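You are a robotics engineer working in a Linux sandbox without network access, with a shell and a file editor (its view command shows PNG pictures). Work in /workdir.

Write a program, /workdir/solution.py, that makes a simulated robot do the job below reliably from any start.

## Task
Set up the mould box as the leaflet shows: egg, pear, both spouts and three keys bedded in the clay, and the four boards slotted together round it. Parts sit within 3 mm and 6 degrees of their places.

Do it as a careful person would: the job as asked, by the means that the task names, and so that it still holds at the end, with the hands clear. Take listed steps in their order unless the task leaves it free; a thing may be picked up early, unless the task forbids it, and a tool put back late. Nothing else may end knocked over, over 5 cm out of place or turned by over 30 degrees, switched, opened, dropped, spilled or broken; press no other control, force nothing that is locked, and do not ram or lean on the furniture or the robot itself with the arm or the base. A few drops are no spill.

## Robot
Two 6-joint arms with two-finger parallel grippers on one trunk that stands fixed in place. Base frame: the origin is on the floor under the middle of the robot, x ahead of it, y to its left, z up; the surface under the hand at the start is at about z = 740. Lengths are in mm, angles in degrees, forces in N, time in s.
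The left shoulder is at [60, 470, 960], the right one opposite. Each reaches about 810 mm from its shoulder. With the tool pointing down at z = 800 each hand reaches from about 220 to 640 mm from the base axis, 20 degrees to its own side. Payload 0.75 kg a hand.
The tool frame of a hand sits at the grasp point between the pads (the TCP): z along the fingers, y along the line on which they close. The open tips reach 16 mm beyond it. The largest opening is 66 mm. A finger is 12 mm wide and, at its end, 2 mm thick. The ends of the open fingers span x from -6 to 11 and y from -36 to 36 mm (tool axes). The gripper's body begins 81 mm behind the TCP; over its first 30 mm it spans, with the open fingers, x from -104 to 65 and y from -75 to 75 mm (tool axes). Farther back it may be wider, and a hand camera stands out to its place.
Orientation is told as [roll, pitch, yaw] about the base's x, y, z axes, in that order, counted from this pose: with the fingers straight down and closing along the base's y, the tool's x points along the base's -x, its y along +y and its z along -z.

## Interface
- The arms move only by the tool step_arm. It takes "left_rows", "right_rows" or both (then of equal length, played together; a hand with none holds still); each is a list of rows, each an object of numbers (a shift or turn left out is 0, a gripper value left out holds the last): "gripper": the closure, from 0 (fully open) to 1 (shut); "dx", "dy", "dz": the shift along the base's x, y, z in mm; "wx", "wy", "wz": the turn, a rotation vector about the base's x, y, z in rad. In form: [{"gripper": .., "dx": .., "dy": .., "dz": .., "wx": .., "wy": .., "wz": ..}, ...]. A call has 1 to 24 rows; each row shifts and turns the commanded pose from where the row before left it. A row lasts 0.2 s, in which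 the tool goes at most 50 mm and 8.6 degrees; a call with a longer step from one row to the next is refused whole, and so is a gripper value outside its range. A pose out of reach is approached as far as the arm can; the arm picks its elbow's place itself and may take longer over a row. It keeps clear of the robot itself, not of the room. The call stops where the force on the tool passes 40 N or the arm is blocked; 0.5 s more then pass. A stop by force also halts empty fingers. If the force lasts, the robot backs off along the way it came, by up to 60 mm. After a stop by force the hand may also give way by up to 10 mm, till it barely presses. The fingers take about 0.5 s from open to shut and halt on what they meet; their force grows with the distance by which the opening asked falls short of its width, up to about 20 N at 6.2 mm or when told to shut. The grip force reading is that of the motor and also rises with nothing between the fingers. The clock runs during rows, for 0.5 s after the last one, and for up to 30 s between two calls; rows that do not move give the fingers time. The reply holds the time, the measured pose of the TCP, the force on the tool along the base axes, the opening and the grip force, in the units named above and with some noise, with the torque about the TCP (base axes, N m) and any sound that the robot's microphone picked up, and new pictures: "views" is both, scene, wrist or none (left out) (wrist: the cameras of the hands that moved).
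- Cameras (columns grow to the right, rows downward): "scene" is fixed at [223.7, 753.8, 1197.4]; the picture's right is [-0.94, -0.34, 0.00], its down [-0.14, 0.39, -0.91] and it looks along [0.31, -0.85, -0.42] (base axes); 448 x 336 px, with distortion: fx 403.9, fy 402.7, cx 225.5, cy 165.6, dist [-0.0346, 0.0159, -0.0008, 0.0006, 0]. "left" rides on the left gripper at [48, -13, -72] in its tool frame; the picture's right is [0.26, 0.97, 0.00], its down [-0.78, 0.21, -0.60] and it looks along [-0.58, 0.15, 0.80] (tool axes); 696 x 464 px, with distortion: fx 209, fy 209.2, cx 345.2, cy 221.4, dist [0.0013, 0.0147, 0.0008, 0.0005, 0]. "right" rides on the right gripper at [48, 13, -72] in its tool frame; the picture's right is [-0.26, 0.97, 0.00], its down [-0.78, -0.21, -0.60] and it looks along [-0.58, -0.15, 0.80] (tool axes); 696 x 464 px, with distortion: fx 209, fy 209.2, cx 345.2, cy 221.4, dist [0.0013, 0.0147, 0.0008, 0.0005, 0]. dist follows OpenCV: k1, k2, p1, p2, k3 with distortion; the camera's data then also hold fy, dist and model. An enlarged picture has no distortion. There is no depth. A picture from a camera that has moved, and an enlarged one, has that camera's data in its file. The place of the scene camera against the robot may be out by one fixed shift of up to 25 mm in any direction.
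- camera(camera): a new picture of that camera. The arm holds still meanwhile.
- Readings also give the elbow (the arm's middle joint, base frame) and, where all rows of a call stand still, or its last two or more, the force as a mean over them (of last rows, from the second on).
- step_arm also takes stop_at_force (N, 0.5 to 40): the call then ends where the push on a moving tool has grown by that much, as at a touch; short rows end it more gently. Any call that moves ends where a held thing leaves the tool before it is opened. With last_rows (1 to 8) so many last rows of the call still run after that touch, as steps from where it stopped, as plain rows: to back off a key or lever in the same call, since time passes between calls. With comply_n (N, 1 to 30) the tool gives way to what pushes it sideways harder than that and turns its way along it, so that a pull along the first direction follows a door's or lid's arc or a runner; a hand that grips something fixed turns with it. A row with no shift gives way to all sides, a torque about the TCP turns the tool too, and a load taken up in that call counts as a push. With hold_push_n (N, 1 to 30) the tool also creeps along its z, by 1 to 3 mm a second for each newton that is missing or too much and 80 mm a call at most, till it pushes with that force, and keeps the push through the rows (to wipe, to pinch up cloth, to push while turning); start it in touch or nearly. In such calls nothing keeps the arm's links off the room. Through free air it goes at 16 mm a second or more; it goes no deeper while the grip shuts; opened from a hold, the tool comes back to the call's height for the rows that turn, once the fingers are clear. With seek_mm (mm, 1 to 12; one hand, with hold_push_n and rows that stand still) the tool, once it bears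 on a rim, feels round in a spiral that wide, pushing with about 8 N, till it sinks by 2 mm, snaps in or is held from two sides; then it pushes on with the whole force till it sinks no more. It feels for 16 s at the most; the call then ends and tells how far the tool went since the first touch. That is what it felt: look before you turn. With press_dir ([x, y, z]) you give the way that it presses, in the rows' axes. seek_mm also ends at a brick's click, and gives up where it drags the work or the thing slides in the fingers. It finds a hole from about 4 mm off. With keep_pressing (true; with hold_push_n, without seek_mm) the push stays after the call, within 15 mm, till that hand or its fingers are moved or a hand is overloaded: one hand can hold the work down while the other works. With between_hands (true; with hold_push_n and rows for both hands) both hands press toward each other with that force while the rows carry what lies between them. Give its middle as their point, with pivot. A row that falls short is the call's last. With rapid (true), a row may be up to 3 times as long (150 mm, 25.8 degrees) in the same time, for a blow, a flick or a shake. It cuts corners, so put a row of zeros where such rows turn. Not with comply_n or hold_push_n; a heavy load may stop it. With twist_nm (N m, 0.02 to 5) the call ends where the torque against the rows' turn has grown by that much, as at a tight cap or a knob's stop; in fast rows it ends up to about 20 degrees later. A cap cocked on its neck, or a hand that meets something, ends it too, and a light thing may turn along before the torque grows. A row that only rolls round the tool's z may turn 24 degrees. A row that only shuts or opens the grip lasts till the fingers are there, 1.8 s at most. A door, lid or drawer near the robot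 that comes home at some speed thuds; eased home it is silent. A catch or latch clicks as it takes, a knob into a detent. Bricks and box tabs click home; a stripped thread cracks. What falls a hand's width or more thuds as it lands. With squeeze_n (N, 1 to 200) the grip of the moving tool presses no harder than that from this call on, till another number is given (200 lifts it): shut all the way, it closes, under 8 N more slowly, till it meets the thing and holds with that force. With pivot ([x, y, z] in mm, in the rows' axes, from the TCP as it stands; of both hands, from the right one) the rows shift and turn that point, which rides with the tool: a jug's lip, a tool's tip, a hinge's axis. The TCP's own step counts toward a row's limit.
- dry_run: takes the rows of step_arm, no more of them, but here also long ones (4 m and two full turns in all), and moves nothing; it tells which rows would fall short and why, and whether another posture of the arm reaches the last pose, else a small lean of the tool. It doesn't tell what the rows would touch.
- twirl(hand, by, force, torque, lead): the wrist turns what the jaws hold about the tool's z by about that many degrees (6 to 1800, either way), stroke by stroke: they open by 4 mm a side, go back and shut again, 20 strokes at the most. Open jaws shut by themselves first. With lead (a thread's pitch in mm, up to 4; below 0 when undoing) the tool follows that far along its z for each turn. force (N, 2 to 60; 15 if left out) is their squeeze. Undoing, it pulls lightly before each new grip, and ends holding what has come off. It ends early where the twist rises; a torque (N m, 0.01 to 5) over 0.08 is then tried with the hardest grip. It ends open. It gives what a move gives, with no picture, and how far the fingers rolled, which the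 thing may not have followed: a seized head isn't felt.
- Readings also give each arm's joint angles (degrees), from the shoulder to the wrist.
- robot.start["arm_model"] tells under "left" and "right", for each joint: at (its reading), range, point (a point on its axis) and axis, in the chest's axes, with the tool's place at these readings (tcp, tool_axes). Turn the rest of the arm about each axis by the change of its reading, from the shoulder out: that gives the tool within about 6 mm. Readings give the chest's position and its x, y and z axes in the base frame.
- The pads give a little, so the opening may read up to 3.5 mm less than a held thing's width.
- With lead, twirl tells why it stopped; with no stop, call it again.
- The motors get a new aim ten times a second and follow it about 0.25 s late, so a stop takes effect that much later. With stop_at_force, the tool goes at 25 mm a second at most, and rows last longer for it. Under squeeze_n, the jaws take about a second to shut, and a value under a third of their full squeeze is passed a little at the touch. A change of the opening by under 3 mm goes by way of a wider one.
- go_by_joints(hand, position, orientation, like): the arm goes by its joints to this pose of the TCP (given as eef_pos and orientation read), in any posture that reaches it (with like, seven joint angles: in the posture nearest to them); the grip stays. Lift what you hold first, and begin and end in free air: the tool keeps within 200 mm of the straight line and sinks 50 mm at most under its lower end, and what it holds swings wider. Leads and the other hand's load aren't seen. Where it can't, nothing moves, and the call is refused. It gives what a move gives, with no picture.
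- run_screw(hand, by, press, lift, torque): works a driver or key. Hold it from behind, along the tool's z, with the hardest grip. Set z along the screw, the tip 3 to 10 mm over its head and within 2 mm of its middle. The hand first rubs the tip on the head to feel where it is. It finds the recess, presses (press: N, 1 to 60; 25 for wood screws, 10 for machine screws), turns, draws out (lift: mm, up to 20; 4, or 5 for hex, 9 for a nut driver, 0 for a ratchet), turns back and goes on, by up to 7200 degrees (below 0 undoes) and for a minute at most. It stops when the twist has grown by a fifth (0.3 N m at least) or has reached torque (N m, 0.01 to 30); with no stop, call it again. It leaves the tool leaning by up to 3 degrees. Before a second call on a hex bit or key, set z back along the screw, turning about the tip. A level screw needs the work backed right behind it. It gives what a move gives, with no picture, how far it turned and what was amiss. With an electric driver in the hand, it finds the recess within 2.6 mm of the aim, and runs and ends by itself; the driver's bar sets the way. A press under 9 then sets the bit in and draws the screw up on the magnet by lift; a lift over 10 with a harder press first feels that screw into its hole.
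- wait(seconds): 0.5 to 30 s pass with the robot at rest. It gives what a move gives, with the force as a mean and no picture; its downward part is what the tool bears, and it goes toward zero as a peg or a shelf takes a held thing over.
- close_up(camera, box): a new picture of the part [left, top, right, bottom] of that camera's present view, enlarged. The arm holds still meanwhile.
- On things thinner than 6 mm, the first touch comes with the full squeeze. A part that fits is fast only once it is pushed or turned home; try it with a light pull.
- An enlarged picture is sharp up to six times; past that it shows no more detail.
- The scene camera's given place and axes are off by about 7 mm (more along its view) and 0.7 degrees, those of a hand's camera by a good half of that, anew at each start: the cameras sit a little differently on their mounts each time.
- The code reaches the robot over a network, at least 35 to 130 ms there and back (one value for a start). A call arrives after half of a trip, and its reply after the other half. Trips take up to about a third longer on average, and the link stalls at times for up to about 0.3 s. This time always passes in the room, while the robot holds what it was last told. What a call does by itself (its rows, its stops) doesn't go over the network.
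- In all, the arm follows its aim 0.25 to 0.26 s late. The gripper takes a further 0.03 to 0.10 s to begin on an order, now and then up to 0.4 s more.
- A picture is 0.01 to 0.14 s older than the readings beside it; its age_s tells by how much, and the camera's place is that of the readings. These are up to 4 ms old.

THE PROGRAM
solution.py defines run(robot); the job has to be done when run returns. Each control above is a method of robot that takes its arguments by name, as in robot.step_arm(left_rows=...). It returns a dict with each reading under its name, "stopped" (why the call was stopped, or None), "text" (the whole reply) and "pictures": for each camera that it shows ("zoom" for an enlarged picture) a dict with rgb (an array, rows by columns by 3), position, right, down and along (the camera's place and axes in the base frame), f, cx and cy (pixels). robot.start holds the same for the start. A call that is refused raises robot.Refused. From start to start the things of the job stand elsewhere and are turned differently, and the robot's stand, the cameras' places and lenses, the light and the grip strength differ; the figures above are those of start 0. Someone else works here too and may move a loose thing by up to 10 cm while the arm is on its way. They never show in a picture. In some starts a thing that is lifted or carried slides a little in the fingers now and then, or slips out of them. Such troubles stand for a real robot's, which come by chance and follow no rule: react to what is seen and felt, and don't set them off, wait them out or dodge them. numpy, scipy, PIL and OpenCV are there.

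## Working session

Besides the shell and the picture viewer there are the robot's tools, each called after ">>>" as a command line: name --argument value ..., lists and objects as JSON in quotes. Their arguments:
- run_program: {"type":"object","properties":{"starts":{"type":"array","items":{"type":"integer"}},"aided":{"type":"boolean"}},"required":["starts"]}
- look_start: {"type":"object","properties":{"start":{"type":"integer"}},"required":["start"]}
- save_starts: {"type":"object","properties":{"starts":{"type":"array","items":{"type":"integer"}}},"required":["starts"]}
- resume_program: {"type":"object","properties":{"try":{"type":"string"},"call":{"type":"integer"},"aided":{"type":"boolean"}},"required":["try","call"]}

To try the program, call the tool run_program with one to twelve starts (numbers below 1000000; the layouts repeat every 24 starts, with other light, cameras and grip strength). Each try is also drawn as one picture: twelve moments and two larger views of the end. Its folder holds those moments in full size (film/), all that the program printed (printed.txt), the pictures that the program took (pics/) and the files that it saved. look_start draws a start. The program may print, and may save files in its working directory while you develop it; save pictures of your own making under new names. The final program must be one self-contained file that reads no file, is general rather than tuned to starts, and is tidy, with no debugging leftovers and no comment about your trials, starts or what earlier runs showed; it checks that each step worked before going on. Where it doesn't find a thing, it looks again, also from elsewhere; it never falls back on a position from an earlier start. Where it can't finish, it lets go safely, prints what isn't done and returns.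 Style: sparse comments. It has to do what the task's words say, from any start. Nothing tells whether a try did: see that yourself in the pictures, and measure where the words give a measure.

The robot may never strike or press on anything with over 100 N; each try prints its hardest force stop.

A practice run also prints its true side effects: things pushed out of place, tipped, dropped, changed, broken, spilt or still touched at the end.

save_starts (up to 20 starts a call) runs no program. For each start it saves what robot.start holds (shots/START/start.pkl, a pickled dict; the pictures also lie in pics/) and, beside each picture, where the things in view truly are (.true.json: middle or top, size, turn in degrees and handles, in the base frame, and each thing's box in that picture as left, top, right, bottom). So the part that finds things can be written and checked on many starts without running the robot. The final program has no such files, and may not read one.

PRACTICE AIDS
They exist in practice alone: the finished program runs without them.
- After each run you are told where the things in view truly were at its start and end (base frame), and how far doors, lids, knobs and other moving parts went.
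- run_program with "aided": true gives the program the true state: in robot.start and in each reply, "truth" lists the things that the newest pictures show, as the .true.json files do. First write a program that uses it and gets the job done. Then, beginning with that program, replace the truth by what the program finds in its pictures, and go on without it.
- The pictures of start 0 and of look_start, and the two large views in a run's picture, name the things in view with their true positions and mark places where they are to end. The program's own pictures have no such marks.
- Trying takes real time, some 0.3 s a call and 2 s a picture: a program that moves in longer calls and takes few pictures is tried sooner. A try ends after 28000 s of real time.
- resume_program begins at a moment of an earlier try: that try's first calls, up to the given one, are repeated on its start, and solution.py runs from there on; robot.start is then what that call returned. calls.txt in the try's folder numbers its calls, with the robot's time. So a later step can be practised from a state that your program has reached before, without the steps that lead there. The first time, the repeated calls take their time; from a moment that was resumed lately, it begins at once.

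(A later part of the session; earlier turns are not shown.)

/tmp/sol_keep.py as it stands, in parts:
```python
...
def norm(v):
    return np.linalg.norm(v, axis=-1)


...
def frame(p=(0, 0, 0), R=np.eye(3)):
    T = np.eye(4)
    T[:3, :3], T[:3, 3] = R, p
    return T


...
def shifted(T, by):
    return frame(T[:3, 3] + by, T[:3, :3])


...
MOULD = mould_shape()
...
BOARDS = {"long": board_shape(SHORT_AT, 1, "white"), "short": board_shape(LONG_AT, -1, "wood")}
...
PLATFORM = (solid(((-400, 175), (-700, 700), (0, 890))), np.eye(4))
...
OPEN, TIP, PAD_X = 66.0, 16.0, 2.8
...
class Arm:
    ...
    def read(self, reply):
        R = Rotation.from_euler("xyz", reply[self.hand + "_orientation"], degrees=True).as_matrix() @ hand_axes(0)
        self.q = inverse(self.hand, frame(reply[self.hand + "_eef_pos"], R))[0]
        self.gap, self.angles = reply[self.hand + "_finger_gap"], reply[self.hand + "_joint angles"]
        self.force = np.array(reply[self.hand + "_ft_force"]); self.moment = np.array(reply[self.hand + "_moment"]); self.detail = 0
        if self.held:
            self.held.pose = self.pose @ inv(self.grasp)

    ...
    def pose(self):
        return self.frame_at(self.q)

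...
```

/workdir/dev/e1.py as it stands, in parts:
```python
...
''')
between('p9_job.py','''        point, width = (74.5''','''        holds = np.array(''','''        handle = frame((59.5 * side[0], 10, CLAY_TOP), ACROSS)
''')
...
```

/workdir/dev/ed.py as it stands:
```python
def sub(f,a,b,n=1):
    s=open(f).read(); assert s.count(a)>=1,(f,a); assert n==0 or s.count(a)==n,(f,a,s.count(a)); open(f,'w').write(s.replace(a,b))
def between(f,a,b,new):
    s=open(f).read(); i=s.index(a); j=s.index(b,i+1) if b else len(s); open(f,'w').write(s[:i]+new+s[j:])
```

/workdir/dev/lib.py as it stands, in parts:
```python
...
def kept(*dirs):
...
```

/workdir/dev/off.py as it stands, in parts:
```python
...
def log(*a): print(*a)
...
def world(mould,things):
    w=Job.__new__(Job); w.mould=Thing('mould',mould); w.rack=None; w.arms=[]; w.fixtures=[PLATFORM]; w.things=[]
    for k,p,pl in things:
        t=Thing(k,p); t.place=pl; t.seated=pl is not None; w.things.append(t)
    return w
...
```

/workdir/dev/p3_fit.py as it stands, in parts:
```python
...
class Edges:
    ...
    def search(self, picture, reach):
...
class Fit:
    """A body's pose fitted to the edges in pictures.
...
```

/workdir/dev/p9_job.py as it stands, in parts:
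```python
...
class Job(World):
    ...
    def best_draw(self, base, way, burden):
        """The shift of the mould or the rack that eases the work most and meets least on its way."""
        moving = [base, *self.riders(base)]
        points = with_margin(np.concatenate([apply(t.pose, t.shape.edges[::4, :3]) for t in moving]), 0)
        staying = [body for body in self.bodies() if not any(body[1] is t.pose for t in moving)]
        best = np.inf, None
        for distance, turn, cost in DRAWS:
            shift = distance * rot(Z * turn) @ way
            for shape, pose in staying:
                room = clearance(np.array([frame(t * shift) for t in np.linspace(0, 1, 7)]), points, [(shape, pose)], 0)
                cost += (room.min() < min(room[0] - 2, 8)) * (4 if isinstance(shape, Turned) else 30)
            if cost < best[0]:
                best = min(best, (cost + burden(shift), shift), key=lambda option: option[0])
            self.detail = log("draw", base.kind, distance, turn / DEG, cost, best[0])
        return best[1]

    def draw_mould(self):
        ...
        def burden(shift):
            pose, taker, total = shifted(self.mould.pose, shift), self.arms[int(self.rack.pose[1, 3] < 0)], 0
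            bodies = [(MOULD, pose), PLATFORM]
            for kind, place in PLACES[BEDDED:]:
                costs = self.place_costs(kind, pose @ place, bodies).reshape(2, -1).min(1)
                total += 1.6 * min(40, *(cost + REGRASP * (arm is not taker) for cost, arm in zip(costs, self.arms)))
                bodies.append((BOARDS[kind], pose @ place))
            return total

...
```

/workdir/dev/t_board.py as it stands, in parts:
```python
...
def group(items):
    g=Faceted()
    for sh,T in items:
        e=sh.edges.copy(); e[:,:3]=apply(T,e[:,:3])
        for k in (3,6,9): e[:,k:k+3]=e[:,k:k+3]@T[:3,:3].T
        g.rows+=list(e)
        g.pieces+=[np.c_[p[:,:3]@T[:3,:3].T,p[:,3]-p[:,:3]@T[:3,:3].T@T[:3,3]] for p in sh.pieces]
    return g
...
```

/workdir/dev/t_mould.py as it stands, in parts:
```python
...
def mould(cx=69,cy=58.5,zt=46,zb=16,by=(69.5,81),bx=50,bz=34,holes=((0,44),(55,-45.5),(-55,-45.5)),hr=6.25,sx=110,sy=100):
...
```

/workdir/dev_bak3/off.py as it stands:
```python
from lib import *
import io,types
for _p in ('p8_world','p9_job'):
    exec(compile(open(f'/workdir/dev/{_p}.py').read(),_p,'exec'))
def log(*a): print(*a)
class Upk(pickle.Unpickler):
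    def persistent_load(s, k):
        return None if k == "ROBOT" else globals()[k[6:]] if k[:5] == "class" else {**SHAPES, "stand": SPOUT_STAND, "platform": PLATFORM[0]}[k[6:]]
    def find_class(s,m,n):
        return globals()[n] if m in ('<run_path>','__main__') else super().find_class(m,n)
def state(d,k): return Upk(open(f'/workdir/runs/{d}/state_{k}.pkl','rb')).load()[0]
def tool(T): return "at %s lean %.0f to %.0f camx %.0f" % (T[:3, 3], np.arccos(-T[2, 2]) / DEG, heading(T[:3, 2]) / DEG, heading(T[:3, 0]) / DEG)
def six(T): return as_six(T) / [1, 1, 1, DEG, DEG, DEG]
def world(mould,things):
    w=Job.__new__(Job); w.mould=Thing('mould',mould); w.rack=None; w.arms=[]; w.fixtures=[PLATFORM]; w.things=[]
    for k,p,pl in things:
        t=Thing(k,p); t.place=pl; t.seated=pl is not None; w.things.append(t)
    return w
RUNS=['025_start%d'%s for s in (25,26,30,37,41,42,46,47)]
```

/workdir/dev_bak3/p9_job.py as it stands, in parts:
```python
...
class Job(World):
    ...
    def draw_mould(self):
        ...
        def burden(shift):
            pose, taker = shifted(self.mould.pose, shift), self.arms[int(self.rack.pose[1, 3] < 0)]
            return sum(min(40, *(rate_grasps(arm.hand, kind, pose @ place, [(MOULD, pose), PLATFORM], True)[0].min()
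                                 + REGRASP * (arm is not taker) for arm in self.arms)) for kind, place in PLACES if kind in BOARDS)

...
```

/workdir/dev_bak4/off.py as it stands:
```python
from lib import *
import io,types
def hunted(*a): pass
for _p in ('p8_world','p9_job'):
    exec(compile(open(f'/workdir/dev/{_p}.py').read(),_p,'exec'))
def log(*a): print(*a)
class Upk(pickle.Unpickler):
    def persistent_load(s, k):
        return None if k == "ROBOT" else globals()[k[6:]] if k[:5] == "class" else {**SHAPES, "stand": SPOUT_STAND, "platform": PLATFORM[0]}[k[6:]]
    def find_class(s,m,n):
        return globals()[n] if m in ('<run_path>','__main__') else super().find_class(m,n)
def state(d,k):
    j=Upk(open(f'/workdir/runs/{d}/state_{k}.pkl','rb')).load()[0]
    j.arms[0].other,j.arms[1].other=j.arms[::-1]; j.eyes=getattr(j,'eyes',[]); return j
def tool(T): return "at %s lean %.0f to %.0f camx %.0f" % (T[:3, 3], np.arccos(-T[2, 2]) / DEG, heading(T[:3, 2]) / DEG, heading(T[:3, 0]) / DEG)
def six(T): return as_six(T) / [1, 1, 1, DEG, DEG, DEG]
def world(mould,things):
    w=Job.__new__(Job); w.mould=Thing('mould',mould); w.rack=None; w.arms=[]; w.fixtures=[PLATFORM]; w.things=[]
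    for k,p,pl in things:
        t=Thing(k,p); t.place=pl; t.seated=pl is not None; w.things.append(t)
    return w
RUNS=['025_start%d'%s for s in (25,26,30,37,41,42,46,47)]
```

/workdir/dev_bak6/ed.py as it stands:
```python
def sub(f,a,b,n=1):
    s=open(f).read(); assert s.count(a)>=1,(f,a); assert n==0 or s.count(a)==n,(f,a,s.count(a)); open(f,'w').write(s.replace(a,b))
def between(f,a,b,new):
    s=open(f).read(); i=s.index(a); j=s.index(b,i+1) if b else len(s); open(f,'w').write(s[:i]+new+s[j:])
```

```bash
cd /workdir; rm -rf dev_bak7; cp -r dev dev_bak7; cd dev; (timeout 500 python3 t_draw3.py > /tmp/draw_before.txt 2>&1; cat /tmp/draw_before.txt | cut -c1-160)
```

```text
4 [514. -72.  82.] draw [-38.   5.] ['L 1.2 x0', 'R 6.0 x0', 'L 1.0 x0', 'R 5.0 x0']
5 [509.   1. -88.] draw [-38.  -1.] ['L 3.2 x7', 'L 0.4 x0', 'R 5.2 x0', 'L 0.2 x0']
7 [ 463. -108.  -91.] draw [-112.   42.] ['L 1.1 x0', 'L 0.2 x0', 'R 5.0 x0', 'L 0.1 x0']
8 [357.  45. 101.] draw [0. 0.] ['L 0.0 x0', 'L 0.0 x0', 'L 0.0 x0', 'L 1.6 x0']
10 [497.  62. -95.] draw [0. 0.] ['L 4.5 x7', 'L 0.1 x0', 'L 1.8 x0', 'L 0.1 x0']
11 [509.  16. -96.] draw [-80.   8.] ['L 1.5 x0', 'L 0.0 x0', 'L 1.7 x0', 'L 0.0 x0']
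0 [491.   1. -93.] draw [-35.  15.] ['L 2.5 x0', 'L 0.2 x0', 'L 4.5 x7', 'L 0.1 x0']
1 [551.  -2.  10.] draw [-79.  13.] ['L 0.2 x0', 'R 5.4 x0', 'L 2.0 x0', 'L 0.2 x0']
3 [521.  15. -95.] draw [-119.   11.] ['L 0.7 x0', 'L 0.0 x0', 'L 1.2 x0', 'L 0.0 x0']
12 [362. -27.  -7.] draw [0. 0.] ['L 0.0 x0', 'L 4.6 x0', 'L 1.1 x0', 'L 0.0 x0']
13 [569. -56. -93.] draw [-38.   2.] ['R 11.4 x7', 'L 2.2 x0', 'R 5.3 x0', 'L 2.3 x0']
14 [532. -52. 102.] draw [-38.   6.] ['L 1.0 x0', 'L 4.9 x7', 'L 1.6 x0', 'R 5.2 x0']
15 [431. -26.  89.] draw [0. 0.] ['L 0.2 x0', 'L 2.2 x0', 'L 0.2 x0', 'R 5.0 x0']
16 [501.   4.  -4.] draw [-73.  32.] ['L 0.0 x0', 'L 1.1 x0', 'L 1.2 x0', 'L 0.0 x0']
17 [603. -54. -88.] draw [-74. -29.] ['R 11.4 x7', 'L 3.3 x7', 'R 5.2 x0', 'L 6.3 x14']
18 [ 395.   50. -179.] draw [0. 0.] ['L 0.6 x0', 'L 0.0 x0', 'L 0.0 x0', 'L 0.4 x0']
19 [561. -60. -13.] draw [-101.   65.] ['L 0.2 x0', 'L 1.6 x0', 'R 6.6 x0', 'L 0.2 x0']
20 [ 554.   66. -170.] draw [-79.  14.] ['L 1.8 x0', 'L 0.0 x0', 'L 0.0 x0', 'L 0.8 x0']
21 [ 508.    3. -176.] draw [-77.  22.] ['L 2.5 x0', 'L 0.0 x0', 'L 0.0 x0', 'L 1.0 x0']
```

```bash
cd /workdir/dev; cat > /tmp/e.py <<'EOF'
from ed import *
sub('p9_job.py',"total += 1.6 * min(40,","total += 1.3 * min(40,")
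sub('p9_job.py',"(4 if isinstance(shape, Turned) else 30)","(8 if isinstance(shape, Turned) else 30)")
sub('p9_job.py',"""            pose, taker, total = shifted(self.mould.pose, shift), self.arms[int(self.rack.pose[1, 3] < 0)], 0
            bodies = [(MOULD, pose), PLATFORM]
""","""            pose, taker = shifted(self.mould.pose, shift), self.arms[int(self.rack.pose[1, 3] < 0)]
            bodies, total = [(MOULD, pose), PLATFORM], 99 * (shift.any() and pose[0, 3] < 390)
""")
EOF
PYTHONPATH=. python3 /tmp/e.py; cat off.py | head -30; (timeout 500 python3 t_draw3.py > /tmp/draw_after.txt 2>&1; cat /tmp/draw_after.txt | cut -c1-160)
```

```text
from lib import *
import io,types
def hunted(*a): pass
for _p in ('p8_world','p9_job'):
    exec(compile(open(f'/workdir/dev/{_p}.py').read(),_p,'exec'))
def log(*a): print(*a)
def overlay(*a): pass
class Upk(pickle.Unpickler):
    def persistent_load(s, k):
        return None if k == "ROBOT" else globals()[k[6:]] if k[:5] == "class" else {**SHAPES, "rest": MODEL_REST, "block": KEY_BLOCK, "stand": solid(((0,1),(0,1),(0,1))), "platform": PLATFORM[0]}[k[6:]]
    def find_class(s,m,n):
        return globals()[n] if m in ('<run_path>','__main__') else super().find_class(m,n)
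def state(d,k):
    j=Upk(open(f'/workdir/runs/{d}/state_{k}.pkl','rb')).load()[0]
    j.arms[0].other,j.arms[1].other=j.arms[::-1]; j.eyes=getattr(j,'eyes',[]); return j
def tool(T): return "at %s lean %.0f to %.0f camx %.0f" % (T[:3, 3], np.arccos(-T[2, 2]) / DEG, heading(T[:3, 2]) / DEG, heading(T[:3, 0]) / DEG)
def six(T): return as_six(T) / [1, 1, 1, DEG, DEG, DEG]
def world(mould,things):
    w=Job.__new__(Job); w.mould=Thing('mould',mould); w.rack=None; w.arms=[]; w.fixtures=[PLATFORM]; w.things=[]
    for k,p,pl in things:
        t=Thing(k,p); t.place=pl; t.seated=pl is not None; w.things.append(t)
    return w
RUNS=['025_start%d'%s for s in (25,26,30,37,41,42,46,47)]
4 [514. -72.  82.] draw [-38.   5.] ['L 1.2 x0', 'R 6.0 x0', 'L 1.0 x0', 'R 5.0 x0']
5 [509.   1. -88.] draw [-38.  -1.] ['L 3.2 x7', 'L 0.4 x0', 'R 5.2 x0', 'L 0.2 x0']
7 [ 463. -108.  -91.] draw [0. 0.] ['R 5.6 x0', 'L 1.6 x0', 'R 5.0 x0', 'L 3.2 x0']
8 [357.  45. 101.] draw [0. 0.] ['L 0.0 x0', 'L 0.0 x0', 'L 0.0 x0', 'L 1.6 x0']
10 [497.  62. -95.] draw [0. 0.] ['L 4.5 x7', 'L 0.1 x0', 'L 1.8 x0', 'L 0.1 x0']
11 [509.  16. -96.] draw [-80.   8.] ['L 1.5 x0', 'L 0.0 x0', 'L 1.7 x0', 'L 0.0 x0']
0 [491.   1. -93.] draw [-35.  15.] ['L 2.5 x0', 'L 0.2 x0', 'L 4.5 x7', 'L 0.1 x0']
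1 [551.  -2.  10.] draw [-79.  13.] ['L 0.2 x0', 'R 5.4 x0', 'L 2.0 x0', 'L 0.2 x0']
3 [521.  15. -95.] draw [-34.  16.] ['L 5.5 x7', 'L 0.2 x0', 'L 3.9 x7', 'L 0.2 x0']
12 [362. -27.  -7.] draw [0. 0.] ['L 0.0 x0', 'L 4.6 x0', 'L 1.1 x0', 'L 0.0 x0']
13 [569. -56. -93.] draw [-38.   2.] ['R 11.4 x7', 'L 2.2 x0', 'R 5.3 x0', 'L 2.3 x0']
14 [532. -52. 102.] draw [-38.   6.] ['L 1.0 x0', 'L 4.9 x7', 'L 1.6 x0', 'R 5.2 x0']
15 [431. -26.  89.] draw [0. 0.] ['L 0.2 x0', 'L 2.2 x0', 'L 0.2 x0', 'R 5.0 x0']
16 [501.   4.  -4.] draw [-35.  15.] ['L 0.2 x0', 'L 2.5 x0', 'L 5.1 x7', 'L 0.1 x0']
17 [603. -54. -88.] draw [-74. -29.] ['R 11.4 x7', 'L 3.3 x7', 'R 5.2 x0', 'L 6.3 x14']
18 [ 395.   50. -179.] draw [0. 0.] ['L 0.6 x0', 'L 0.0 x0', 'L 0.0 x0', 'L 0.4 x0']
19 [561. -60. -13.] draw [-37.   8.] ['L 1.5 x0', 'R 5.4 x0', 'R 8.7 x7', 'L 2.6 x0']
20 [ 554.   66. -170.] draw [-79.  14.] ['L 1.8 x0', 'L 0.0 x0', 'L 0.0 x0', 'L 0.8 x0']
21 [ 508.    3. -176.] draw [-77.  22.] ['L 2.5 x0', 'L 0.0 x0', 'L 0.0 x0', 'L 1.0 x0']
```

```bash
cd /workdir; ./L 037_start118 "TROUBLE|=== plan" | cut -c1-170
```

```text
 73 144 TROUBLE the right arm stopped: stopped in row 4 (right hand): the arm was blocked (hand on something outside); the commanded pose is now the measured one
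 78 152 === plan 0 egg right cost 7.56 1 at [ 687. -271.8 771.1] lean 35 to -21 camx 65
100 191 === plan 1 pear right cost 2.40 1 at [ 538.5 -381.2 772.5] lean 5 to -44 camx 95
126 228 === plan 2 spout right cost 1.54 1 at [ 418. -385. 788.4] lean 5 to -145 camx 170
171 288 === plan 3 spout right cost 1.30 1 at [ 437.1 -278.5 788.4] lean 4 to 80 camx 169
216 352 === plan 4 key right cost 0.24 1 at [ 379.5 -112.6 766.9] lean 5 to -172 camx -172
242 388 === plan 5 key right cost 1.27 1 at [ 443.7 -455.5 765.2] lean 25 to -68 camx -68
271 434 TROUBLE no hand can take the key
281 463 === plan 6 key left cost 0.98 1 at [303.2 -21.4 771.7] lean 11 to 24 camx 161
321 509 === plan 7 long left cost 1.79 1 at [337.2 269.3 820.8] lean 28 to -97 camx -97
353 570 === plan 8 long left cost 0.11 1 at [428.6 255. 823.5] lean 7 to -97 camx -97
386 634 === plan 9 short left cost 0.04 1 at [379.3 251.6 824. ] lean 0 to 0 camx 83
441 730 TROUBLE the short doesn't go into its place
470 786 === plan 9 short left cost 0.04 1 at [278.5 -6.1 816. ] lean 0 to 0 camx 90
508 865 === plan 10 short left cost 7.60 25 at [470.4 253.6 824. ] lean 0 to 0 camx 83
527 910 === plan 10 short right cost 2.61 1 at [277. -9.5 812.8] lean 28 to 90 camx 90
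```

```bash
cd /workdir; ./L 037_start118 "plan|lower|set |TROUBLE|hunt|slid|refit|held|deliv|draw|pressed|truth|watch|scene" 386 510 250
```

```text
386 634 set 8 long True 0.80 off [ 1. -0.5 0.2] turn 0.45 2
386 634 truth: est-true [-0.5 -0.7 0.2] est [ 1. -63.7 58.2] tilt 0
386 634 === plan 9 short left cost 0.04 1 at [379.3 251.6 824. ] lean 0 to 0 camx 83
388 639 refit support 0.76 279.48
388 639 refit short [379.7 267.8 788.2]
394 654 held short 1 0.74 212.77 gap 8.80 at [ 2.4 -0.2 33.8] axis [0.005, 0.002, -1.0] shift [-0.3 -0.2 -0.5 0.4 -0.1 -0.2] one [-0.1 -0.1 0.4] 0.03
394 654 delivery station 0 of 1 raised 0.00 at [366.7 32.3 831.8] lean 0 to 53 camx 74
397 659 held short 2 0.90 811.43 gap 8.80 at [-7. -0.4 33.9] axis [0.007, 0.004, -1.0] shift [-9.4 -0.1 0. 0.1 -0.1 0.3] one [-0.2 -0.9 0.3] 0.26
397 659 truth: est-true [ 0.8 -3. -0.3] est [ 73.9 10.7 142.7] tilt 1
401 664 held short 2 0.90 813.68 gap 8.80 at [-6.4 -0.3 34. ] axis [0.008, 0.004, -1.0] shift [-8.8 -0.1 0.2 0.1 -0.2 0.3] one [0.2 0.4 0.4] 0.15
401 664 truth: est-true [ 1.5 -2.6 -0.9] est [ 73.5 0.3 147.1] tilt 1
409 677 lower False miss ([0.9, 0.4, 1.1], (0.47134194889884357)) [-1.1 0.4 1.1] [0. 1. 0.4] [0.2 1.6 1. ] [0.6 1.1 1. ] [0.6 1.1 0.1] [-0.1 1.8 3.1] [0.3 2. 5.1] [-0.3 2.3 9.4] F [-2.2 0.9 11.7]
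412 681 held short 2 0.90 782.06 gap 8.20 at [-5.8 -0.3 31.7] axis [-0.001, 0.001, -1.0] shift [-8.4 -0.1 -2.1 -0. 0.3 0.3] one [ 0.1 -0.1 0.1] 0.19
412 681 truth: est-true [ 0.8 -2.5 -0.4] est [ 72.8 0.5 150.6] tilt 0
419 693 held short 2 0.89 807.49 gap 8.20 at [-4.4 -0.2 32.9] axis [0.001, 0.003, -1.0] shift [-7. -0. -0.9 0.1 0.2 0.4] one [-0.1 -0.3 1. ] 0.29
419 693 truth: est-true [ 1.2 -4.1 -0.6] est [ 73.9 0.1 144.4] tilt 1
427 707 lower False miss ([0.7, 1. , -1.6], (0.30994979684202906)) [-0.1 0. 0.5] [0.6 0.2 0.1] [0.5 0.2 0.3] [ 1.3 -1.5 -2.9] [ 0.1 1.2 -0. ] [-0.4 1.5 2.6] [-0.3 1.8 5.8] [-0.5 2. 10.6] F [-2.1 1.3 12.8]
430 711 held short 2 0.90 805.87 gap 8.20 at [-4.5 -0.3 32.1] axis [-0.011, -0.001, -1.0] shift [-7.2 -0.2 -1.7 -0.2 0.9 0.6] one [0.2 0.1 0.5] 0.03
430 711 truth: est-true [ 1.4 -3.4 -1.1] est [ 74.1 0.8 145.9] tilt 0
433 714 held short 2 0.90 800.29 gap 8.20 at [-4.7 -0.3 32.2] axis [-0.01, 0.0, -1.0] shift [-7.5 -0.2 -1.6 -0.1 0.8 0.5] one [0.1 0.1 0.4] 0.46
433 714 truth: est-true [ 1.6 -3.8 -1.2] est [ 74.6 -0.5 146.8] tilt 0
440 726 lower False miss ([0.1, 0.4, 0.8], (0.1123712216641711)) [-0.5 0.3 0.6] [ 0. -0.2 0.1] [0.1 0.1 0.9] [ 0.7 -0.2 0.5] [-0. -0.5 -0.3] [-0.5 0.1 3.6] [-0.8 1. 6.6] F [-5. 5.5 4.4]
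441 730 TROUBLE the short doesn't go into its place
441 730 delivery station 9 of 24 raised 0.00 at [278.3 5.1 812.2] lean 1 to -89 camx 90
445 738 held short 1 0.84 202.23 gap 8.20 at [ 2.2 -0.1 31.6] axis [-0.006, -0.002, -1.0] shift [-0.5 -0. -2.2 -0.2 0.6 0.3] one [-0.1 -0.3 1.1] 0.16
448 744 lower True miss None [-0.2 1.2 1.4] [-1.3 2.8 4.5] F [0.5 0.2 2.8]
457 761 mould scene 0.94 671.24 [ 0.6 -2.3 0.5 0.3 0.2 -0.1]
458 761 set 2 spout True 0.97 off [-0.9 0.6 -0.1] turn 0.77 2
458 761 truth: est-true [-0.8 1.2 0.9] est [-30.9 44.6 45.9] tilt 4
461 764 mould scene 0.89 778.49 [-0.1 0. 1. -1.3 -0.2 0.1]
462 764 set 3 spout True 0.83 off [ 0.1 -1.1 0.6] turn 0.95 2
462 764 truth: est-true [-0.2 -0.1 1.6] est [30.1 42.9 46.6] tilt 1
466 775 mould scene 0.79 891.34 [ 0.1 0.5 2.4 -0.6 -0.1 -0.3]
466 775 set 7 long True 0.68 off [-0.4 -0.5 0.6] turn 0.35 2
466 775 truth: est-true [0.8 0.6 0.6] est [-0.4 62.7 58.6] tilt 0
470 786 mould scene 0.81 1609.26 [-0.1 -1.6 0.6 0.4 0.2 0.2]
470 786 set 8 long True 0.85 off [ 2.4 -0. -0.5] turn 0.88 2
470 786 truth: est-true [-0.3 0.5 -0.5] est [ 2.4 -63.3 57.5] tilt 0
470 786 === plan 9 short left cost 0.04 1 at [278.5 -6.1 816. ] lean 0 to 0 camx 90
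474 799 refit support 0.84 436.91
474 799 refit short [278.3 -4.2 780.5]
480 814 held short 1 0.84 131.64 gap 8.20 at [ 2.2 -0.6 44.6] axis [0.037, -0.011, -0.999] shift [ 0.3 -0.9 8.2 -0.6 -1.9 0.6] one [-1.5 0.5 -3. ] 2.87
480 814 delivery station 0 of 1 raised 0.00 at [366.8 38.4 842.5] lean 2 to -89 camx -105
483 829 watch 6.02 271.56 [ 362.9 100.7 -227.4] at [ 114.4 -61.6 1000.8] lean 28 to -30 camx -133
485 829 held short 2 0.93 937.71 gap 8.20 at [-6.8 -0.6 46.8] axis [0.005, -0.003, -1.0] shift [-10. 0.3 2.2 0.5 1.8 -0. ] one [ 0.1 0.6 -1.8] 0.63
485 829 truth: est-true [0.5 0.7 1.7] est [ 76.5 -6.6 138.7] tilt 2
491 839 held short 2 0.94 990.86 gap 8.20 at [-6.6 -0.7 47.2] axis [0.007, 0.003, -1.0] shift [ 0.2 0.1 0.4 0.3 -0.1 0. ] one [-0.1 0.5 -1.3] 0.84
491 839 truth: est-true [1. 0.9 1.1] est [ 75.9 0.6 146.1] tilt 1
503 859 lower True miss ([-0.5, -0.4, 0.1], (0.3639185706430665)) [ 0.6 -0.4 -1.6] [-0.1 0.2 0.3] [ 0.3 -0.3 0.2] [ 1.4 -0.7 -1.4] [-0.2 -0.3 -0.8] [-0.2 -0.5 0.7] [0. 0.1 0.3] [-0.1 -0.3 0.6] [ 0.1 -0.4 1.2] [-0.3 -0.5 -0.1] [-0.4 -0. 0.3] [0. 0.7 2
508 865 set 9 short True 0.82 off [ 1.4 -0.5 0.3] turn 1.56 2
508 865 truth: est-true [-0.4 -0.2 0.3] est [74.6 -0.5 58.3] tilt 0
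508 865 === plan 10 short left cost 7.60 25 at [470.4 253.6 824. ] lean 0 to 0 camx 83
```

```bash
cd /workdir/dev; cat t_slip.py; cat lib.py | head -60
```

```text
import glob,re,os,sys
import numpy as np
num=lambda s:[float(x) for x in s.replace(',',' ').split()]
rows=[]
for d in sorted(sum((glob.glob('/workdir/runs/%s*'%a) for a in sys.argv[1:]),[])):
    f=d+'/log.txt'
    if not os.path.exists(f): continue
    cur=None
    for l in open(f):
        m=re.search(r'^\s*(\d+).*=== plan (\d+) (\w+) (\w+)',l)
        if m:
            cur=None
            if m.group(3) in('long','short'): cur=[os.path.basename(d),m.group(1),m.group(3),[],[]]; rows.append(cur)
        m=re.search(r'held (long|short) \d ([\d.]+) .*gap ([\d.]+) at \[(.*?)\] axis \[(.*?)\] shift \[(.*?)\]',l)
        if m and cur:
            at,ax,sh=num(m.group(4)),num(m.group(5)),num(m.group(6))
            if float(m.group(3))>13: continue
            rel=np.array([2.8,0,13])-at
            off=rel[0]*ax[2]-rel[2]*ax[0]
            cur[3].append((off,np.degrees(np.arctan2(ax[0],-ax[2])),sh[4],float(m.group(2))))
        if cur and 'TROUBLE' in l: cur[4].append(l.split('TROUBLE')[1].strip()[:40])
for r in sorted([r for r in rows if r[3]],key=lambda r:abs(r[3][0][0])):
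    h=r[3]; drift=h[-1][1]-h[0][1]
    if abs(h[0][0])>14 or abs(drift)>3 or abs(h[0][2])>3 or r[4]: print(r[0],r[1],r[2],'off %.0f pitch %.0f first %.1f drift %.1f sup %.2f'%(h[0][0],h[0][1],h[0][2],drift,min(x[3] for x in h)),r[4][:2])
print(len(rows))
import sys,pickle,os,time; sys.path+=['/workdir','/workdir/dev']
for _p in ('p1_math','p2a_colour','p2_shapes','p3_fit','p4_things','p5_plan','p6_arm','p7_find'):
    exec(compile(open(f'/workdir/dev/{_p}.py').read(),_p,'exec'))
from grid import grid
from cal import *
np.set_printoptions(precision=2,suppress=True,linewidth=170)
def camT(p): return frame(p['position'],np.c_[p['right'],p['down'],p['along']])
def pic(p,cast=None):
    T=camT(p); u,_,v=np.linalg.svd(T[:3,:3]); T[:3,:3]=u@v
    return Picture(p,T,colour_cast(p['rgb']) if cast is None else cast)
def draw(P,fits,im=None,s=1):
    im=P.rgb[...,::-1].clip(0,255).astype('u1').copy() if im is None else im
    if s!=1: im=cv2.resize(im,None,fx=s,fy=s,interpolation=cv2.INTER_CUBIC)
    for f in fits:
        if not hasattr(f,'detail'): continue
        pts,good=f.detail[:2]
        for uv,g in zip(P.project(pts),good):
            cv2.circle(im,(int(((uv[0]+.5)*s-.5)*4),int(((uv[1]+.5)*s-.5)*4)),5,(255,60,0) if g>.2 else (0,0,255),-1,cv2.LINE_AA,2)
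    return im
def rectify(P,T,z,ext,s):
    a,b=np.meshgrid(np.arange(ext[0],ext[1],1/s),np.arange(ext[3],ext[2],-1/s))
    uv=P.project(apply(T,np.stack([a,b,0*a+z],-1))).astype('f4')
    return cv2.remap(P.rgb,uv,None,cv2.INTER_CUBIC),P.inside(uv)
import glob
def survey():
    out=[]
    for d in sorted(glob.glob('/workdir/runs/014_start*')):
        s=int(d.split('start')[1]); L=pickle.load(open(d+'/log.pkl','rb')); out+=[(s,)+e for e in L[1:]]
    return out
def kept(*dirs):
    for d in dirs:
        for what,kind,n,vs,pose,mould,things in pickle.load(open(f'/workdir/runs/{d}/kept.pkl','rb')):
            views=[]
            for png,focal,centre,P,cast,gap,tool,arms in vs:
                v=Picture(dict(rgb=cv2.imdecode(png,1),f=focal[0],fy=focal[1],cx=centre[0],cy=centre[1]),P,cast)
                v.tool=tool; v.gap=gap
                v.blockers=[(fingers(gap),tool)] if gap is not None else [(s,T) for T,g in arms for s in (fingers(g),HOUSING_SHAPE)]
                views.append(v)
            yield d,what,kind,n,views,pose,mould,things
```

```bash
cd /workdir/dev; cat > t_recentre.py <<'EOF'
from off import *
import re,glob
num=lambda s:np.array([float(x) for x in s.replace(',',' ').split()])
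dirs=[os.path.basename(d) for d in sorted(glob.glob('/workdir/runs/03[57]_start*')) if os.path.exists(d+'/kept.pkl')]
for d in dirs:
    lines=open(f'/workdir/runs/{d}/log.txt').read().splitlines()
    info={}
    for a,b in zip(lines,lines[1:]):
        m=re.search(r'^\s*(\d+).*held (long|short) 2 .*shift \[(.*?)\]',a); t=re.search(r'est-true \[(.*?)\]',b)
        if m and t: info[int(m.group(1))]=(num(m.group(3)),num(t.group(1)))
    big={n for n,(s,e) in info.items() if norm(s[:3])>3.5 or norm(e[:2])>2.3}
    if not big: continue
    for _,what,kind,n,views,pose,mould,things in kept(d):
        if what!='held' or n not in big or len(views)<2: continue
        w=world(mould,[t for t in things if t[2] is not None])
        tool=views[0].tool; about=tool@frame((PAD_X,0,TIP-3)); out=[]; p=pose
        for k in range(3):
            f=Fit(views,BOARDS[kind],p,[1.5,.5,1.5,.012,.02,.012],5,w.bodies(),about); p=f.pose
            out.append(((p-pose)[:3,3]@mould[:3,:3]+info[n][1]).round(1).tolist())
        f=Fit(views,BOARDS[kind],pose,[5,.5,5,.012,.1,.012],5,w.bodies(),about)
        print(d,n,kind,'scene' if views[1].gap is None else 'hand','shift',info[n][0][:3],'err',info[n][1],out,'loose',((f.pose-pose)[:3,3]@mould[:3,:3]+info[n][1]).round(1),flush=True)
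EOF
timeout 550 python3 t_recentre.py 2>&1 | cut -c1-220
```

```text
035_start108 420 short hand shift [ 4.4 -0.4  1.8] err [ 1.4 -1.4  0.8] [[1.4, -1.4, 0.8], [1.4, -1.4, 0.8], [1.4, -1.4, 0.8]] loose [ 1.4 -1.4  0.8]
035_start108 428 short hand shift [-7.   0.5 -5.7] err [ 4.8 -1.  -1.9] [[4.8, -0.9, -1.9], [4.8, -0.9, -1.9], [4.8, -0.9, -1.9]] loose [ 4.8 -0.9 -1.9]
035_start108 434 short hand shift [ 0.8 -0.3 -3.1] err [ 8.4 -1.6 -3.6] [[8.4, -1.6, -3.6], [8.4, -1.6, -3.6], [8.4, -1.6, -3.6]] loose [ 8.4 -1.6 -3.6]
035_start108 439 short hand shift [ 0.6 -0.3 -3.4] err [10.4 -2.3 -3.6] [[10.4, -2.3, -3.5], [10.4, -2.3, -3.5], [10.4, -2.3, -3.5]] loose [10.4 -2.3 -3.5]
035_start108 450 short hand shift [ 0.9 -0.5 -4.9] err [ 8.7 -1.7 -2.9] [[8.7, -1.7, -2.9], [8.7, -1.7, -2.9], [8.8, -1.7, -2.9]] loose [ 8.7 -1.7 -2.9]
035_start108 454 short hand shift [ 0.3 -0.   0.4] err [ 8.3 -1.7 -3.2] [[8.3, -1.7, -3.2], [8.3, -1.7, -3.2], [8.3, -1.7, -3.2]] loose [ 8.3 -1.7 -3.2]
035_start108 465 short hand shift [-2.5  1.5  3.6] err [ 9.6 -2.1 -4.4] [[9.5, -2.1, -4.4], [9.5, -2.1, -4.4], [9.5, -2.1, -4.4]] loose [ 9.5 -2.1 -4.4]
035_start108 472 short hand shift [-0.1  0.  -0.2] err [ 9.1 -2.4 -3.4] [[9.1, -2.4, -3.4], [9.1, -2.4, -3.4], [9.1, -2.4, -3.4]] loose [ 9.2 -2.4 -3.5]
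035_start108 478 short hand shift [ 3.  -1.6 -9.5] err [ 7.4 -1.4 -3.1] [[7.5, -1.4, -3.1], [7.5, -1.4, -3.1], [7.5, -1.4, -3.1]] loose [ 7.5 -1.4 -3.1]
035_start108 481 short hand shift [-3.4  1.4  8.7] err [10.8 -2.4 -4.4] [[10.7, -2.4, -4.3], [10.7, -2.4, -4.3], [10.7, -2.4, -4.3]] loose [10.7 -2.4 -4.3]
035_start108 484 short hand shift [-0.5  0.2  1.2] err [10.4 -1.6 -4.4] [[10.4, -1.6, -4.4], [10.4, -1.6, -4.4], [10.4, -1.6, -4.4]] loose [10.4 -1.6 -4.4]
035_start108 495 short hand shift [-0.6  0.4  1.4] err [10.  -2.3 -4.2] [[9.8, -2.2, -4.1], [9.8, -2.2, -4.1], [9.8, -2.2, -4.1]] loose [ 9.8 -2.2 -4.1]
035_start108 498 short hand shift [-0.6  0.4  1. ] err [ 9.4 -2.1 -3.6] [[9.1, -1.9, -3.5], [9.1, -1.9, -3.5], [9.1, -1.8, -3.5]] loose [ 9.1 -1.8 -3.5]
035_start108 549 short hand shift [-0.9  0.3  1.2] err [ 2.7 -0.9  0.1] [[2.7, -0.9, 0.1], [2.7, -0.9, 0.1], [2.7, -0.9, 0.1]] loose [ 2.7 -0.9  0.1]
035_start108 552 short hand shift [-1.1  0.3  1.6] err [ 2.9 -0.6 -0.3] [[2.9, -0.6, -0.3], [2.9, -0.6, -0.3], [2.9, -0.6, -0.3]] loose [ 2.9 -0.6 -0.3]
035_start108 568 short hand shift [0.4 0.4 0.4] err [ 2.7 -0.9 -0.1] [[2.7, -0.9, -0.1], [2.7, -0.9, -0.1], [2.7, -0.9, -0.1]] loose [ 2.7 -0.9 -0.1]
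035_start108 584 short hand shift [0.3 0.4 0.3] err [ 3.1 -0.2 -0.3] [[3.1, -0.2, -0.3], [3.1, -0.2, -0.3], [3.1, -0.2, -0.3]] loose [ 3.1 -0.2 -0.3]
035_start108 595 short hand shift [ 1.4  0.1 -1. ] err [ 2.6 -0.6 -1. ] [[2.6, -0.6, -1.0], [2.6, -0.6, -1.0], [2.6, -0.6, -1.0]] loose [ 2.6 -0.6 -1. ]
035_start108 608 short hand shift [-0.8  0.2 -0.6] err [ 2.2 -0.9 -0.4] [[2.2, -0.9, -0.4], [2.2, -0.9, -0.4], [2.2, -0.9, -0.4]] loose [ 2.2 -0.9 -0.4]
035_start108 624 short hand shift [ 0.1  0.3 -0.8] err [ 3.4 -0.6 -0.9] [[3.4, -0.6, -0.9], [3.4, -0.6, -0.9], [3.4, -0.6, -0.9]] loose [ 3.4 -0.6 -0.9]
035_start108 632 short hand shift [-1.3  0.3 -0.8] err [ 2.5 -1.2 -0.2] [[2.5, -1.2, -0.2], [2.5, -1.2, -0.2], [2.5, -1.2, -0.2]] loose [ 2.5 -1.2 -0.2]
035_start108 674 short hand shift [0.5 0.1 1. ] err [ 2.5 -1.2 -0.7] [[2.5, -1.2, -0.7], [2.5, -1.2, -0.7], [2.5, -1.2, -0.7]] loose [ 2.5 -1.2 -0.7]
035_start108 679 short hand shift [0.3 0.2 1.3] err [ 3.1 -1.1 -0.8] [[3.1, -1.1, -0.8], [3.1, -1.1, -0.8], [3.1, -1.1, -0.8]] loose [ 3.1 -1.1 -0.8]
035_start108 693 short hand shift [0.2 0.2 1.1] err [ 2.9 -0.4 -0.7] [[2.9, -0.4, -0.7], [2.9, -0.4, -0.7], [2.9, -0.4, -0.7]] loose [ 2.9 -0.4 -0.7]
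035_start108 704 short hand shift [1.3 0.  0.8] err [ 3.  -1.1 -0.5] [[3.0, -1.1, -0.5], [3.0, -1.1, -0.5], [3.0, -1.1, -0.5]] loose [ 3.  -1.1 -0.5]
035_start108 710 short hand shift [0.8 0.2 1.5] err [ 2.8 -1.  -1. ] [[2.8, -1.0, -1.0], [2.8, -1.0, -1.0], [2.8, -1.0, -1.0]] loose [ 2.8 -1.  -1. ]
035_start108 718 short hand shift [2.  0.1 0.9] err [ 2.6 -0.9 -0.6] [[2.5, -0.9, -0.6], [2.5, -0.9, -0.6], [2.5, -0.9, -0.6]] loose [ 2.5 -0.9 -0.6]
035_start108 722 short hand shift [1.4 0.2 1.7] err [ 2.1 -1.1 -0.7] [[2.1, -1.1, -0.7], [2.1, -1.1, -0.7], [2.1, -1.1, -0.7]] loose [ 2.1 -1.1 -0.7]
035_start108 733 short hand shift [1.  0.3 0.8] err [ 3.3 -0.6 -0.4] [[3.3, -0.6, -0.4], [3.3, -0.6, -0.4], [3.3, -0.6, -0.4]] loose [ 3.3 -0.6 -0.4]
035_start108 898 short hand shift [ 6.9 -0.4 -1.9] err [-0.8 -0.4  1.2] [[-0.8, -0.4, 1.2], [-0.8, -0.4, 1.2], [-0.8, -0.4, 1.2]] loose [-0.8 -0.4  1.2]
035_start108 901 short hand shift [ 5.1 -0.1 -0.7] err [ 0.2 -0.2  1.1] [[0.2, -0.2, 1.1], [0.2, -0.2, 1.1], [0.2, -0.2, 1.1]] loose [ 0.2 -0.2  1.1]
035_start109 318 long hand shift [-1.6 -0.9  1.5] err [ 0.4  3.  -0.3] [[1.2, 3.3, -0.7], [1.3, 3.5, -0.9], [1.3, 3.5, -0.9]] loose [ 1.2  3.3 -0.7]
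035_start109 325 long hand shift [-1.7 -0.7  1.7] err [ 1.   2.7 -0.3] [[1.4, 2.8, -0.4], [1.5, 2.8, -0.5], [1.5, 2.8, -0.5]] loose [ 1.5  2.8 -0.4]
035_start109 335 long hand shift [-1.8 -0.4  1.7] err [ 1.1  2.3 -1.2] [[1.2, 2.2, -1.1], [1.3, 2.2, -1.1], [1.3, 2.2, -1.1]] loose [ 1.2  2.2 -1.1]
035_start109 343 long hand shift [-1.7 -0.4  1.5] err [ 1.   2.5 -0.7] [[1.3, 2.4, -0.6], [1.3, 2.4, -0.6], [1.3, 2.4, -0.6]] loose [ 1.3  2.4 -0.6]
035_start109 353 long hand shift [-1.2 -0.5  1.4] err [ 0.7  2.6 -0.4] [[0.8, 2.7, -0.6], [0.9, 2.9, -0.9], [0.8, 2.8, -0.9]] loose [ 0.8  2.7 -0.6]
035_start109 360 long hand shift [-1.9 -0.5  1.5] err [ 0.8  2.2 -1.2] [[1.0, 2.3, -1.4], [1.0, 2.3, -1.4], [1.0, 2.3, -1.4]] loose [ 1.   2.3 -1.4]
035_start110 460 short hand shift [-0.5  0.1 -0.1] err [ 2.7 -0.1 -0.3] [[2.7, -0.1, -0.3], [2.7, -0.1, -0.3], [2.7, -0.1, -0.3]] loose [ 2.7 -0.1 -0.3]
035_start110 515 short hand shift [-1.1 -0.4  1.9] err [ 2.2 -1.4  1.8] [[2.2, -1.4, 1.8], [2.2, -1.4, 1.8], [2.2, -1.4, 1.8]] loose [ 2.2 -1.4  1.8]
035_start111 306 long hand shift [-1.4  0.1  6.6] err [-0.8  0.2  1.6] [[-0.8, 0.2, 1.6], [-0.8, 0.2, 1.6], [-0.8, 0.2, 1.6]] loose [-0.8  0.2  1.6]
035_start111 314 long hand shift [-1.5  0.1  6.4] err [0.  0.5 1.6] [[-0.0, 0.5, 1.6], [-0.0, 0.5, 1.6], [-0.0, 0.5, 1.6]] loose [-0.   0.5  1.6]
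035_start111 318 long hand shift [-1.3  0.2  4.6] err [-0.   0.9  1.2] [[-0.0, 0.9, 1.2], [-0.0, 0.9, 1.2], [-0.0, 0.9, 1.2]] loose [-0.   0.9  1.2]
035_start111 344 long hand shift [-1.6  0.6  4.4] err [-0.4  0.4  0.4] [[-0.4, 0.4, 0.4], [-0.4, 0.4, 0.4], [-0.4, 0.4, 0.4]] loose [-0.4  0.4  0.4]
035_start113 395 long hand shift [-2.  -0.4  0.4] err [ 0.2  2.7 -1. ] [[0.3, 2.7, -0.9], [0.3, 2.7, -0.9], [0.3, 2.7, -0.9]] loose [ 0.3  2.7 -0.9]
035_start114 416 long hand shift [ 1.5 -0.6 -3.6] err [-0.8  1.3  2.2] [[-0.8, 1.3, 2.2], [-0.8, 1.3, 2.3], [-0.8, 1.3, 2.3]] loose [-0.8  1.3  2.2]
035_start114 448 long hand shift [ 4.5 -0.2 -1.3] err [0.8 0.1 0.3] [[0.8, 0.1, 0.3], [0.8, 0.1, 0.3], [0.8, 0.1, 0.3]] loose [0.8 0.1 0.3]
035_start114 451 long hand shift [ 3.9 -0.1 -0.8] err [ 0.1 -0.3  0.1] [[0.1, -0.3, 0.1], [0.1, -0.3, 0.1], [0.1, -0.3, 0.1]] loose [ 0.1 -0.3  0.1]
035_start114 457 long hand shift [ 4.7 -0.2 -1.4] err [ 0.8 -0.3  0.2] [[0.8, -0.3, 0.2], [0.8, -0.3, 0.2], [0.8, -0.3, 0.2]] loose [ 0.8 -0.3  0.2]
035_start114 461 long hand shift [ 4.8 -0.3 -1.6] err [ 0.5 -0.3  0.7] [[0.5, -0.3, 0.7], [0.5, -0.3, 0.7], [0.5, -0.3, 0.7]] loose [ 0.5 -0.3  0.7]
035_start114 489 short hand shift [ 3.1 -0.8 -3.4] err [1.3 0.6 1.7] [[1.4, 0.6, 1.7], [1.4, 0.6, 1.7], [1.4, 0.6, 1.8]] loose [1.4 0.6 1.7]
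035_start114 492 short hand shift [ 3.  -0.7 -2.8] err [1.1 1.1 0.7] [[1.1, 1.1, 0.7], [1.1, 1.1, 0.7], [1.1, 1.1, 0.7]] loose [1.1 1.1 0.7]
035_start99 415 long hand shift [-2.6  0.   0. ] err [-0.7  3.6 -0.9] [[-0.7, 3.6, -0.9], [-0.7, 3.6, -0.9], [-0.7, 3.6, -0.9]] loose [-0.7  3.6 -0.9]
037_start118 337 long hand shift [-5.   0.8 10.8] err [-0.6  1.3  1.6] [[-0.6, 1.3, 1.6], [-0.6, 1.3, 1.6], [-0.6, 1.3, 1.6]] loose [-0.6  1.3  1.6]
037_start118 397 short hand shift [-9.4 -0.1  0. ] err [ 0.8 -3.  -0.3] [[0.8, -2.9, -0.3], [0.8, -2.9, -0.3], [0.8, -2.9, -0.3]] loose [ 0.8 -2.9 -0.3]
037_start118 401 short hand shift [-8.8 -0.1  0.2] err [ 1.5 -2.6 -0.9] [[1.5, -2.5, -0.9], [1.5, -2.5, -0.9], [1.5, -2.5, -0.9]] loose [ 1.5 -2.5 -0.9]
037_start118 412 short hand shift [-8.4 -0.1 -2.1] err [ 0.8 -2.5 -0.4] [[0.8, -2.4, -0.4], [0.8, -2.4, -0.4], [0.8, -2.4, -0.4]] loose [ 0.8 -2.4 -0.4]
037_start118 419 short hand shift [-7.  -0.  -0.9] err [ 1.2 -4.1 -0.6] [[1.2, -4.0, -0.6], [1.2, -4.0, -0.6], [1.2, -4.0, -0.6]] loose [ 1.2 -4.  -0.6]
037_start118 430 short hand shift [-7.2 -0.2 -1.7] err [ 1.4 -3.4 -1.1] [[1.4, -3.3, -1.1], [1.4, -3.3, -1.1], [1.4, -3.3, -1.1]] loose [ 1.4 -3.3 -1.1]
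037_start118 433 short hand shift [-7.5 -0.2 -1.6] err [ 1.6 -3.8 -1.2] [[1.6, -3.7, -1.2], [1.5, -3.7, -1.2], [1.5, -3.7, -1.2]] loose [ 1.6 -3.7 -1.2]
037_start118 485 short hand shift [-10.    0.3   2.2] err [0.5 0.7 1.7] [[0.5, 0.7, 1.7], [0.5, 0.7, 1.7], [0.5, 0.7, 1.7]] loose [0.5 0.7 1.7]
037_start118 541 short hand shift [-2.4  0.2 -3.2] err [0.7 0.7 1.2] [[0.7, 0.7, 1.2], [0.7, 0.7, 1.2], [0.7, 0.7, 1.2]] loose [0.7 0.7 1.2]
037_start122 496 short hand shift [ 1.7 -0.8 -9.5] err [-0.9  0.4  1.3] [[-0.9, 0.4, 1.3], [-0.9, 0.4, 1.3], [-0.9, 0.4, 1.3]] loose [-0.9  0.4  1.3]
037_start123 409 long hand shift [ 0.5 -1.5 -3.9] err [-0.  -0.9  2. ] [[-0.0, -1.0, 2.1], [-0.0, -1.0, 2.1], [-0.0, -1.0, 2.1]] loose [-0.  -1.   2.1]
037_start123 450 short hand shift [ 0.7 -0.6 -3.4] err [ 0.2 -0.2  1.2] [[0.2, -0.2, 1.2], [0.2, -0.2, 1.2], [0.2, -0.2, 1.2]] loose [ 0.2 -0.2  1.2]
037_start126 393 long hand shift [ 1.1 -1.9 -4.1] err [0.6 0.7 0.8] [[0.6, 0.8, 0.8], [0.6, 0.8, 0.8], [0.6, 0.8, 0.8]] loose [0.6 0.8 0.8]
037_start126 397 long hand shift [ 1.  -1.7 -3.1] err [ 0.6 -0.4  0.8] [[0.6, -0.3, 0.8], [0.6, -0.3, 0.8], [0.6, -0.3, 0.8]] loose [ 0.6 -0.3  0.8]
037_start126 425 short hand shift [ 1.9 -0.5 -2.8] err [1.6 1.9 1. ] [[1.6, 1.9, 1.0], [1.6, 1.9, 1.0], [1.6, 1.9, 1.0]] loose [1.6 1.9 1. ]
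037_start127 467 short hand shift [ 3.9  0.5 -2.5] err [ 0.5 -0.9  0.3] [[0.5, -0.9, 0.3], [0.5, -0.9, 0.3], [0.5, -0.9, 0.3]] loose [ 0.5 -0.9  0.3]
037_start127 470 short hand shift [ 4.1  0.5 -2.7] err [ 0.4 -0.9  0.6] [[0.4, -0.9, 0.6], [0.4, -0.9, 0.6], [0.4, -0.9, 0.6]] loose [ 0.4 -0.9  0.6]
037_start129 361 long hand shift [-0.1 -1.7 -4. ] err [ 1.3 -0.9  1.4] [[1.3, -1.0, 1.5], [1.3, -1.0, 1.5], [1.3, -1.0, 1.5]] loose [ 1.3 -1.   1.5]
037_start131 348 long hand shift [-0.2  0.3  0.8] err [-1.2  2.1 -0.1] [[-1.2, 2.1, -0.1], [-1.2, 2.1, -0.1], [-1.2, 2.1, -0.1]] loose [-1.2  2.1 -0.1]
037_start131 383 long hand shift [-0.3 -2.1 -5.1] err [ 0.6 -1.3  2.8] [[0.6, -1.4, 2.9], [0.6, -1.4, 2.9], [0.6, -1.4, 2.9]] loose [ 0.6 -1.4  2.9]
037_start131 389 long hand shift [-0.  -1.9 -4.3] err [ 0.3 -0.5  2. ] [[0.3, -0.6, 2.1], [0.3, -0.6, 2.1], [0.3, -0.6, 2.1]] loose [ 0.3 -0.6  2.1]
037_start131 455 short hand shift [-0.9 -0.6  8.1] err [-0.1  0.1  1.2] [[-0.1, 0.1, 1.2], [-0.1, 0.1, 1.2], [-0.1, 0.1, 1.2]] loose [-0.1  0.1  1.2]
037_start132 361 long hand shift [-1.  -2.5 -3.5] err [ 0.5 -0.7  1.7] [[0.5, -0.9, 1.8], [0.5, -0.9, 1.8], [0.6, -0.9, 1.8]] loose [ 0.5 -0.8  1.8]
037_start132 366 long hand shift [-1.  -2.5 -3.8] err [-0.1 -1.1  1.8] [[-0.1, -1.2, 1.9], [-0.1, -1.2, 1.9], [-0.1, -1.2, 1.9]] loose [-0.1 -1.2  1.9]
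037_start132 437 short hand shift [ 2.6 -0.5 -2.6] err [-0.5 -0.8  1.9] [[-0.5, -0.8, 1.9], [-0.5, -0.8, 1.9], [-0.5, -0.8, 1.9]] loose [-0.5 -0.8  1.9]
```

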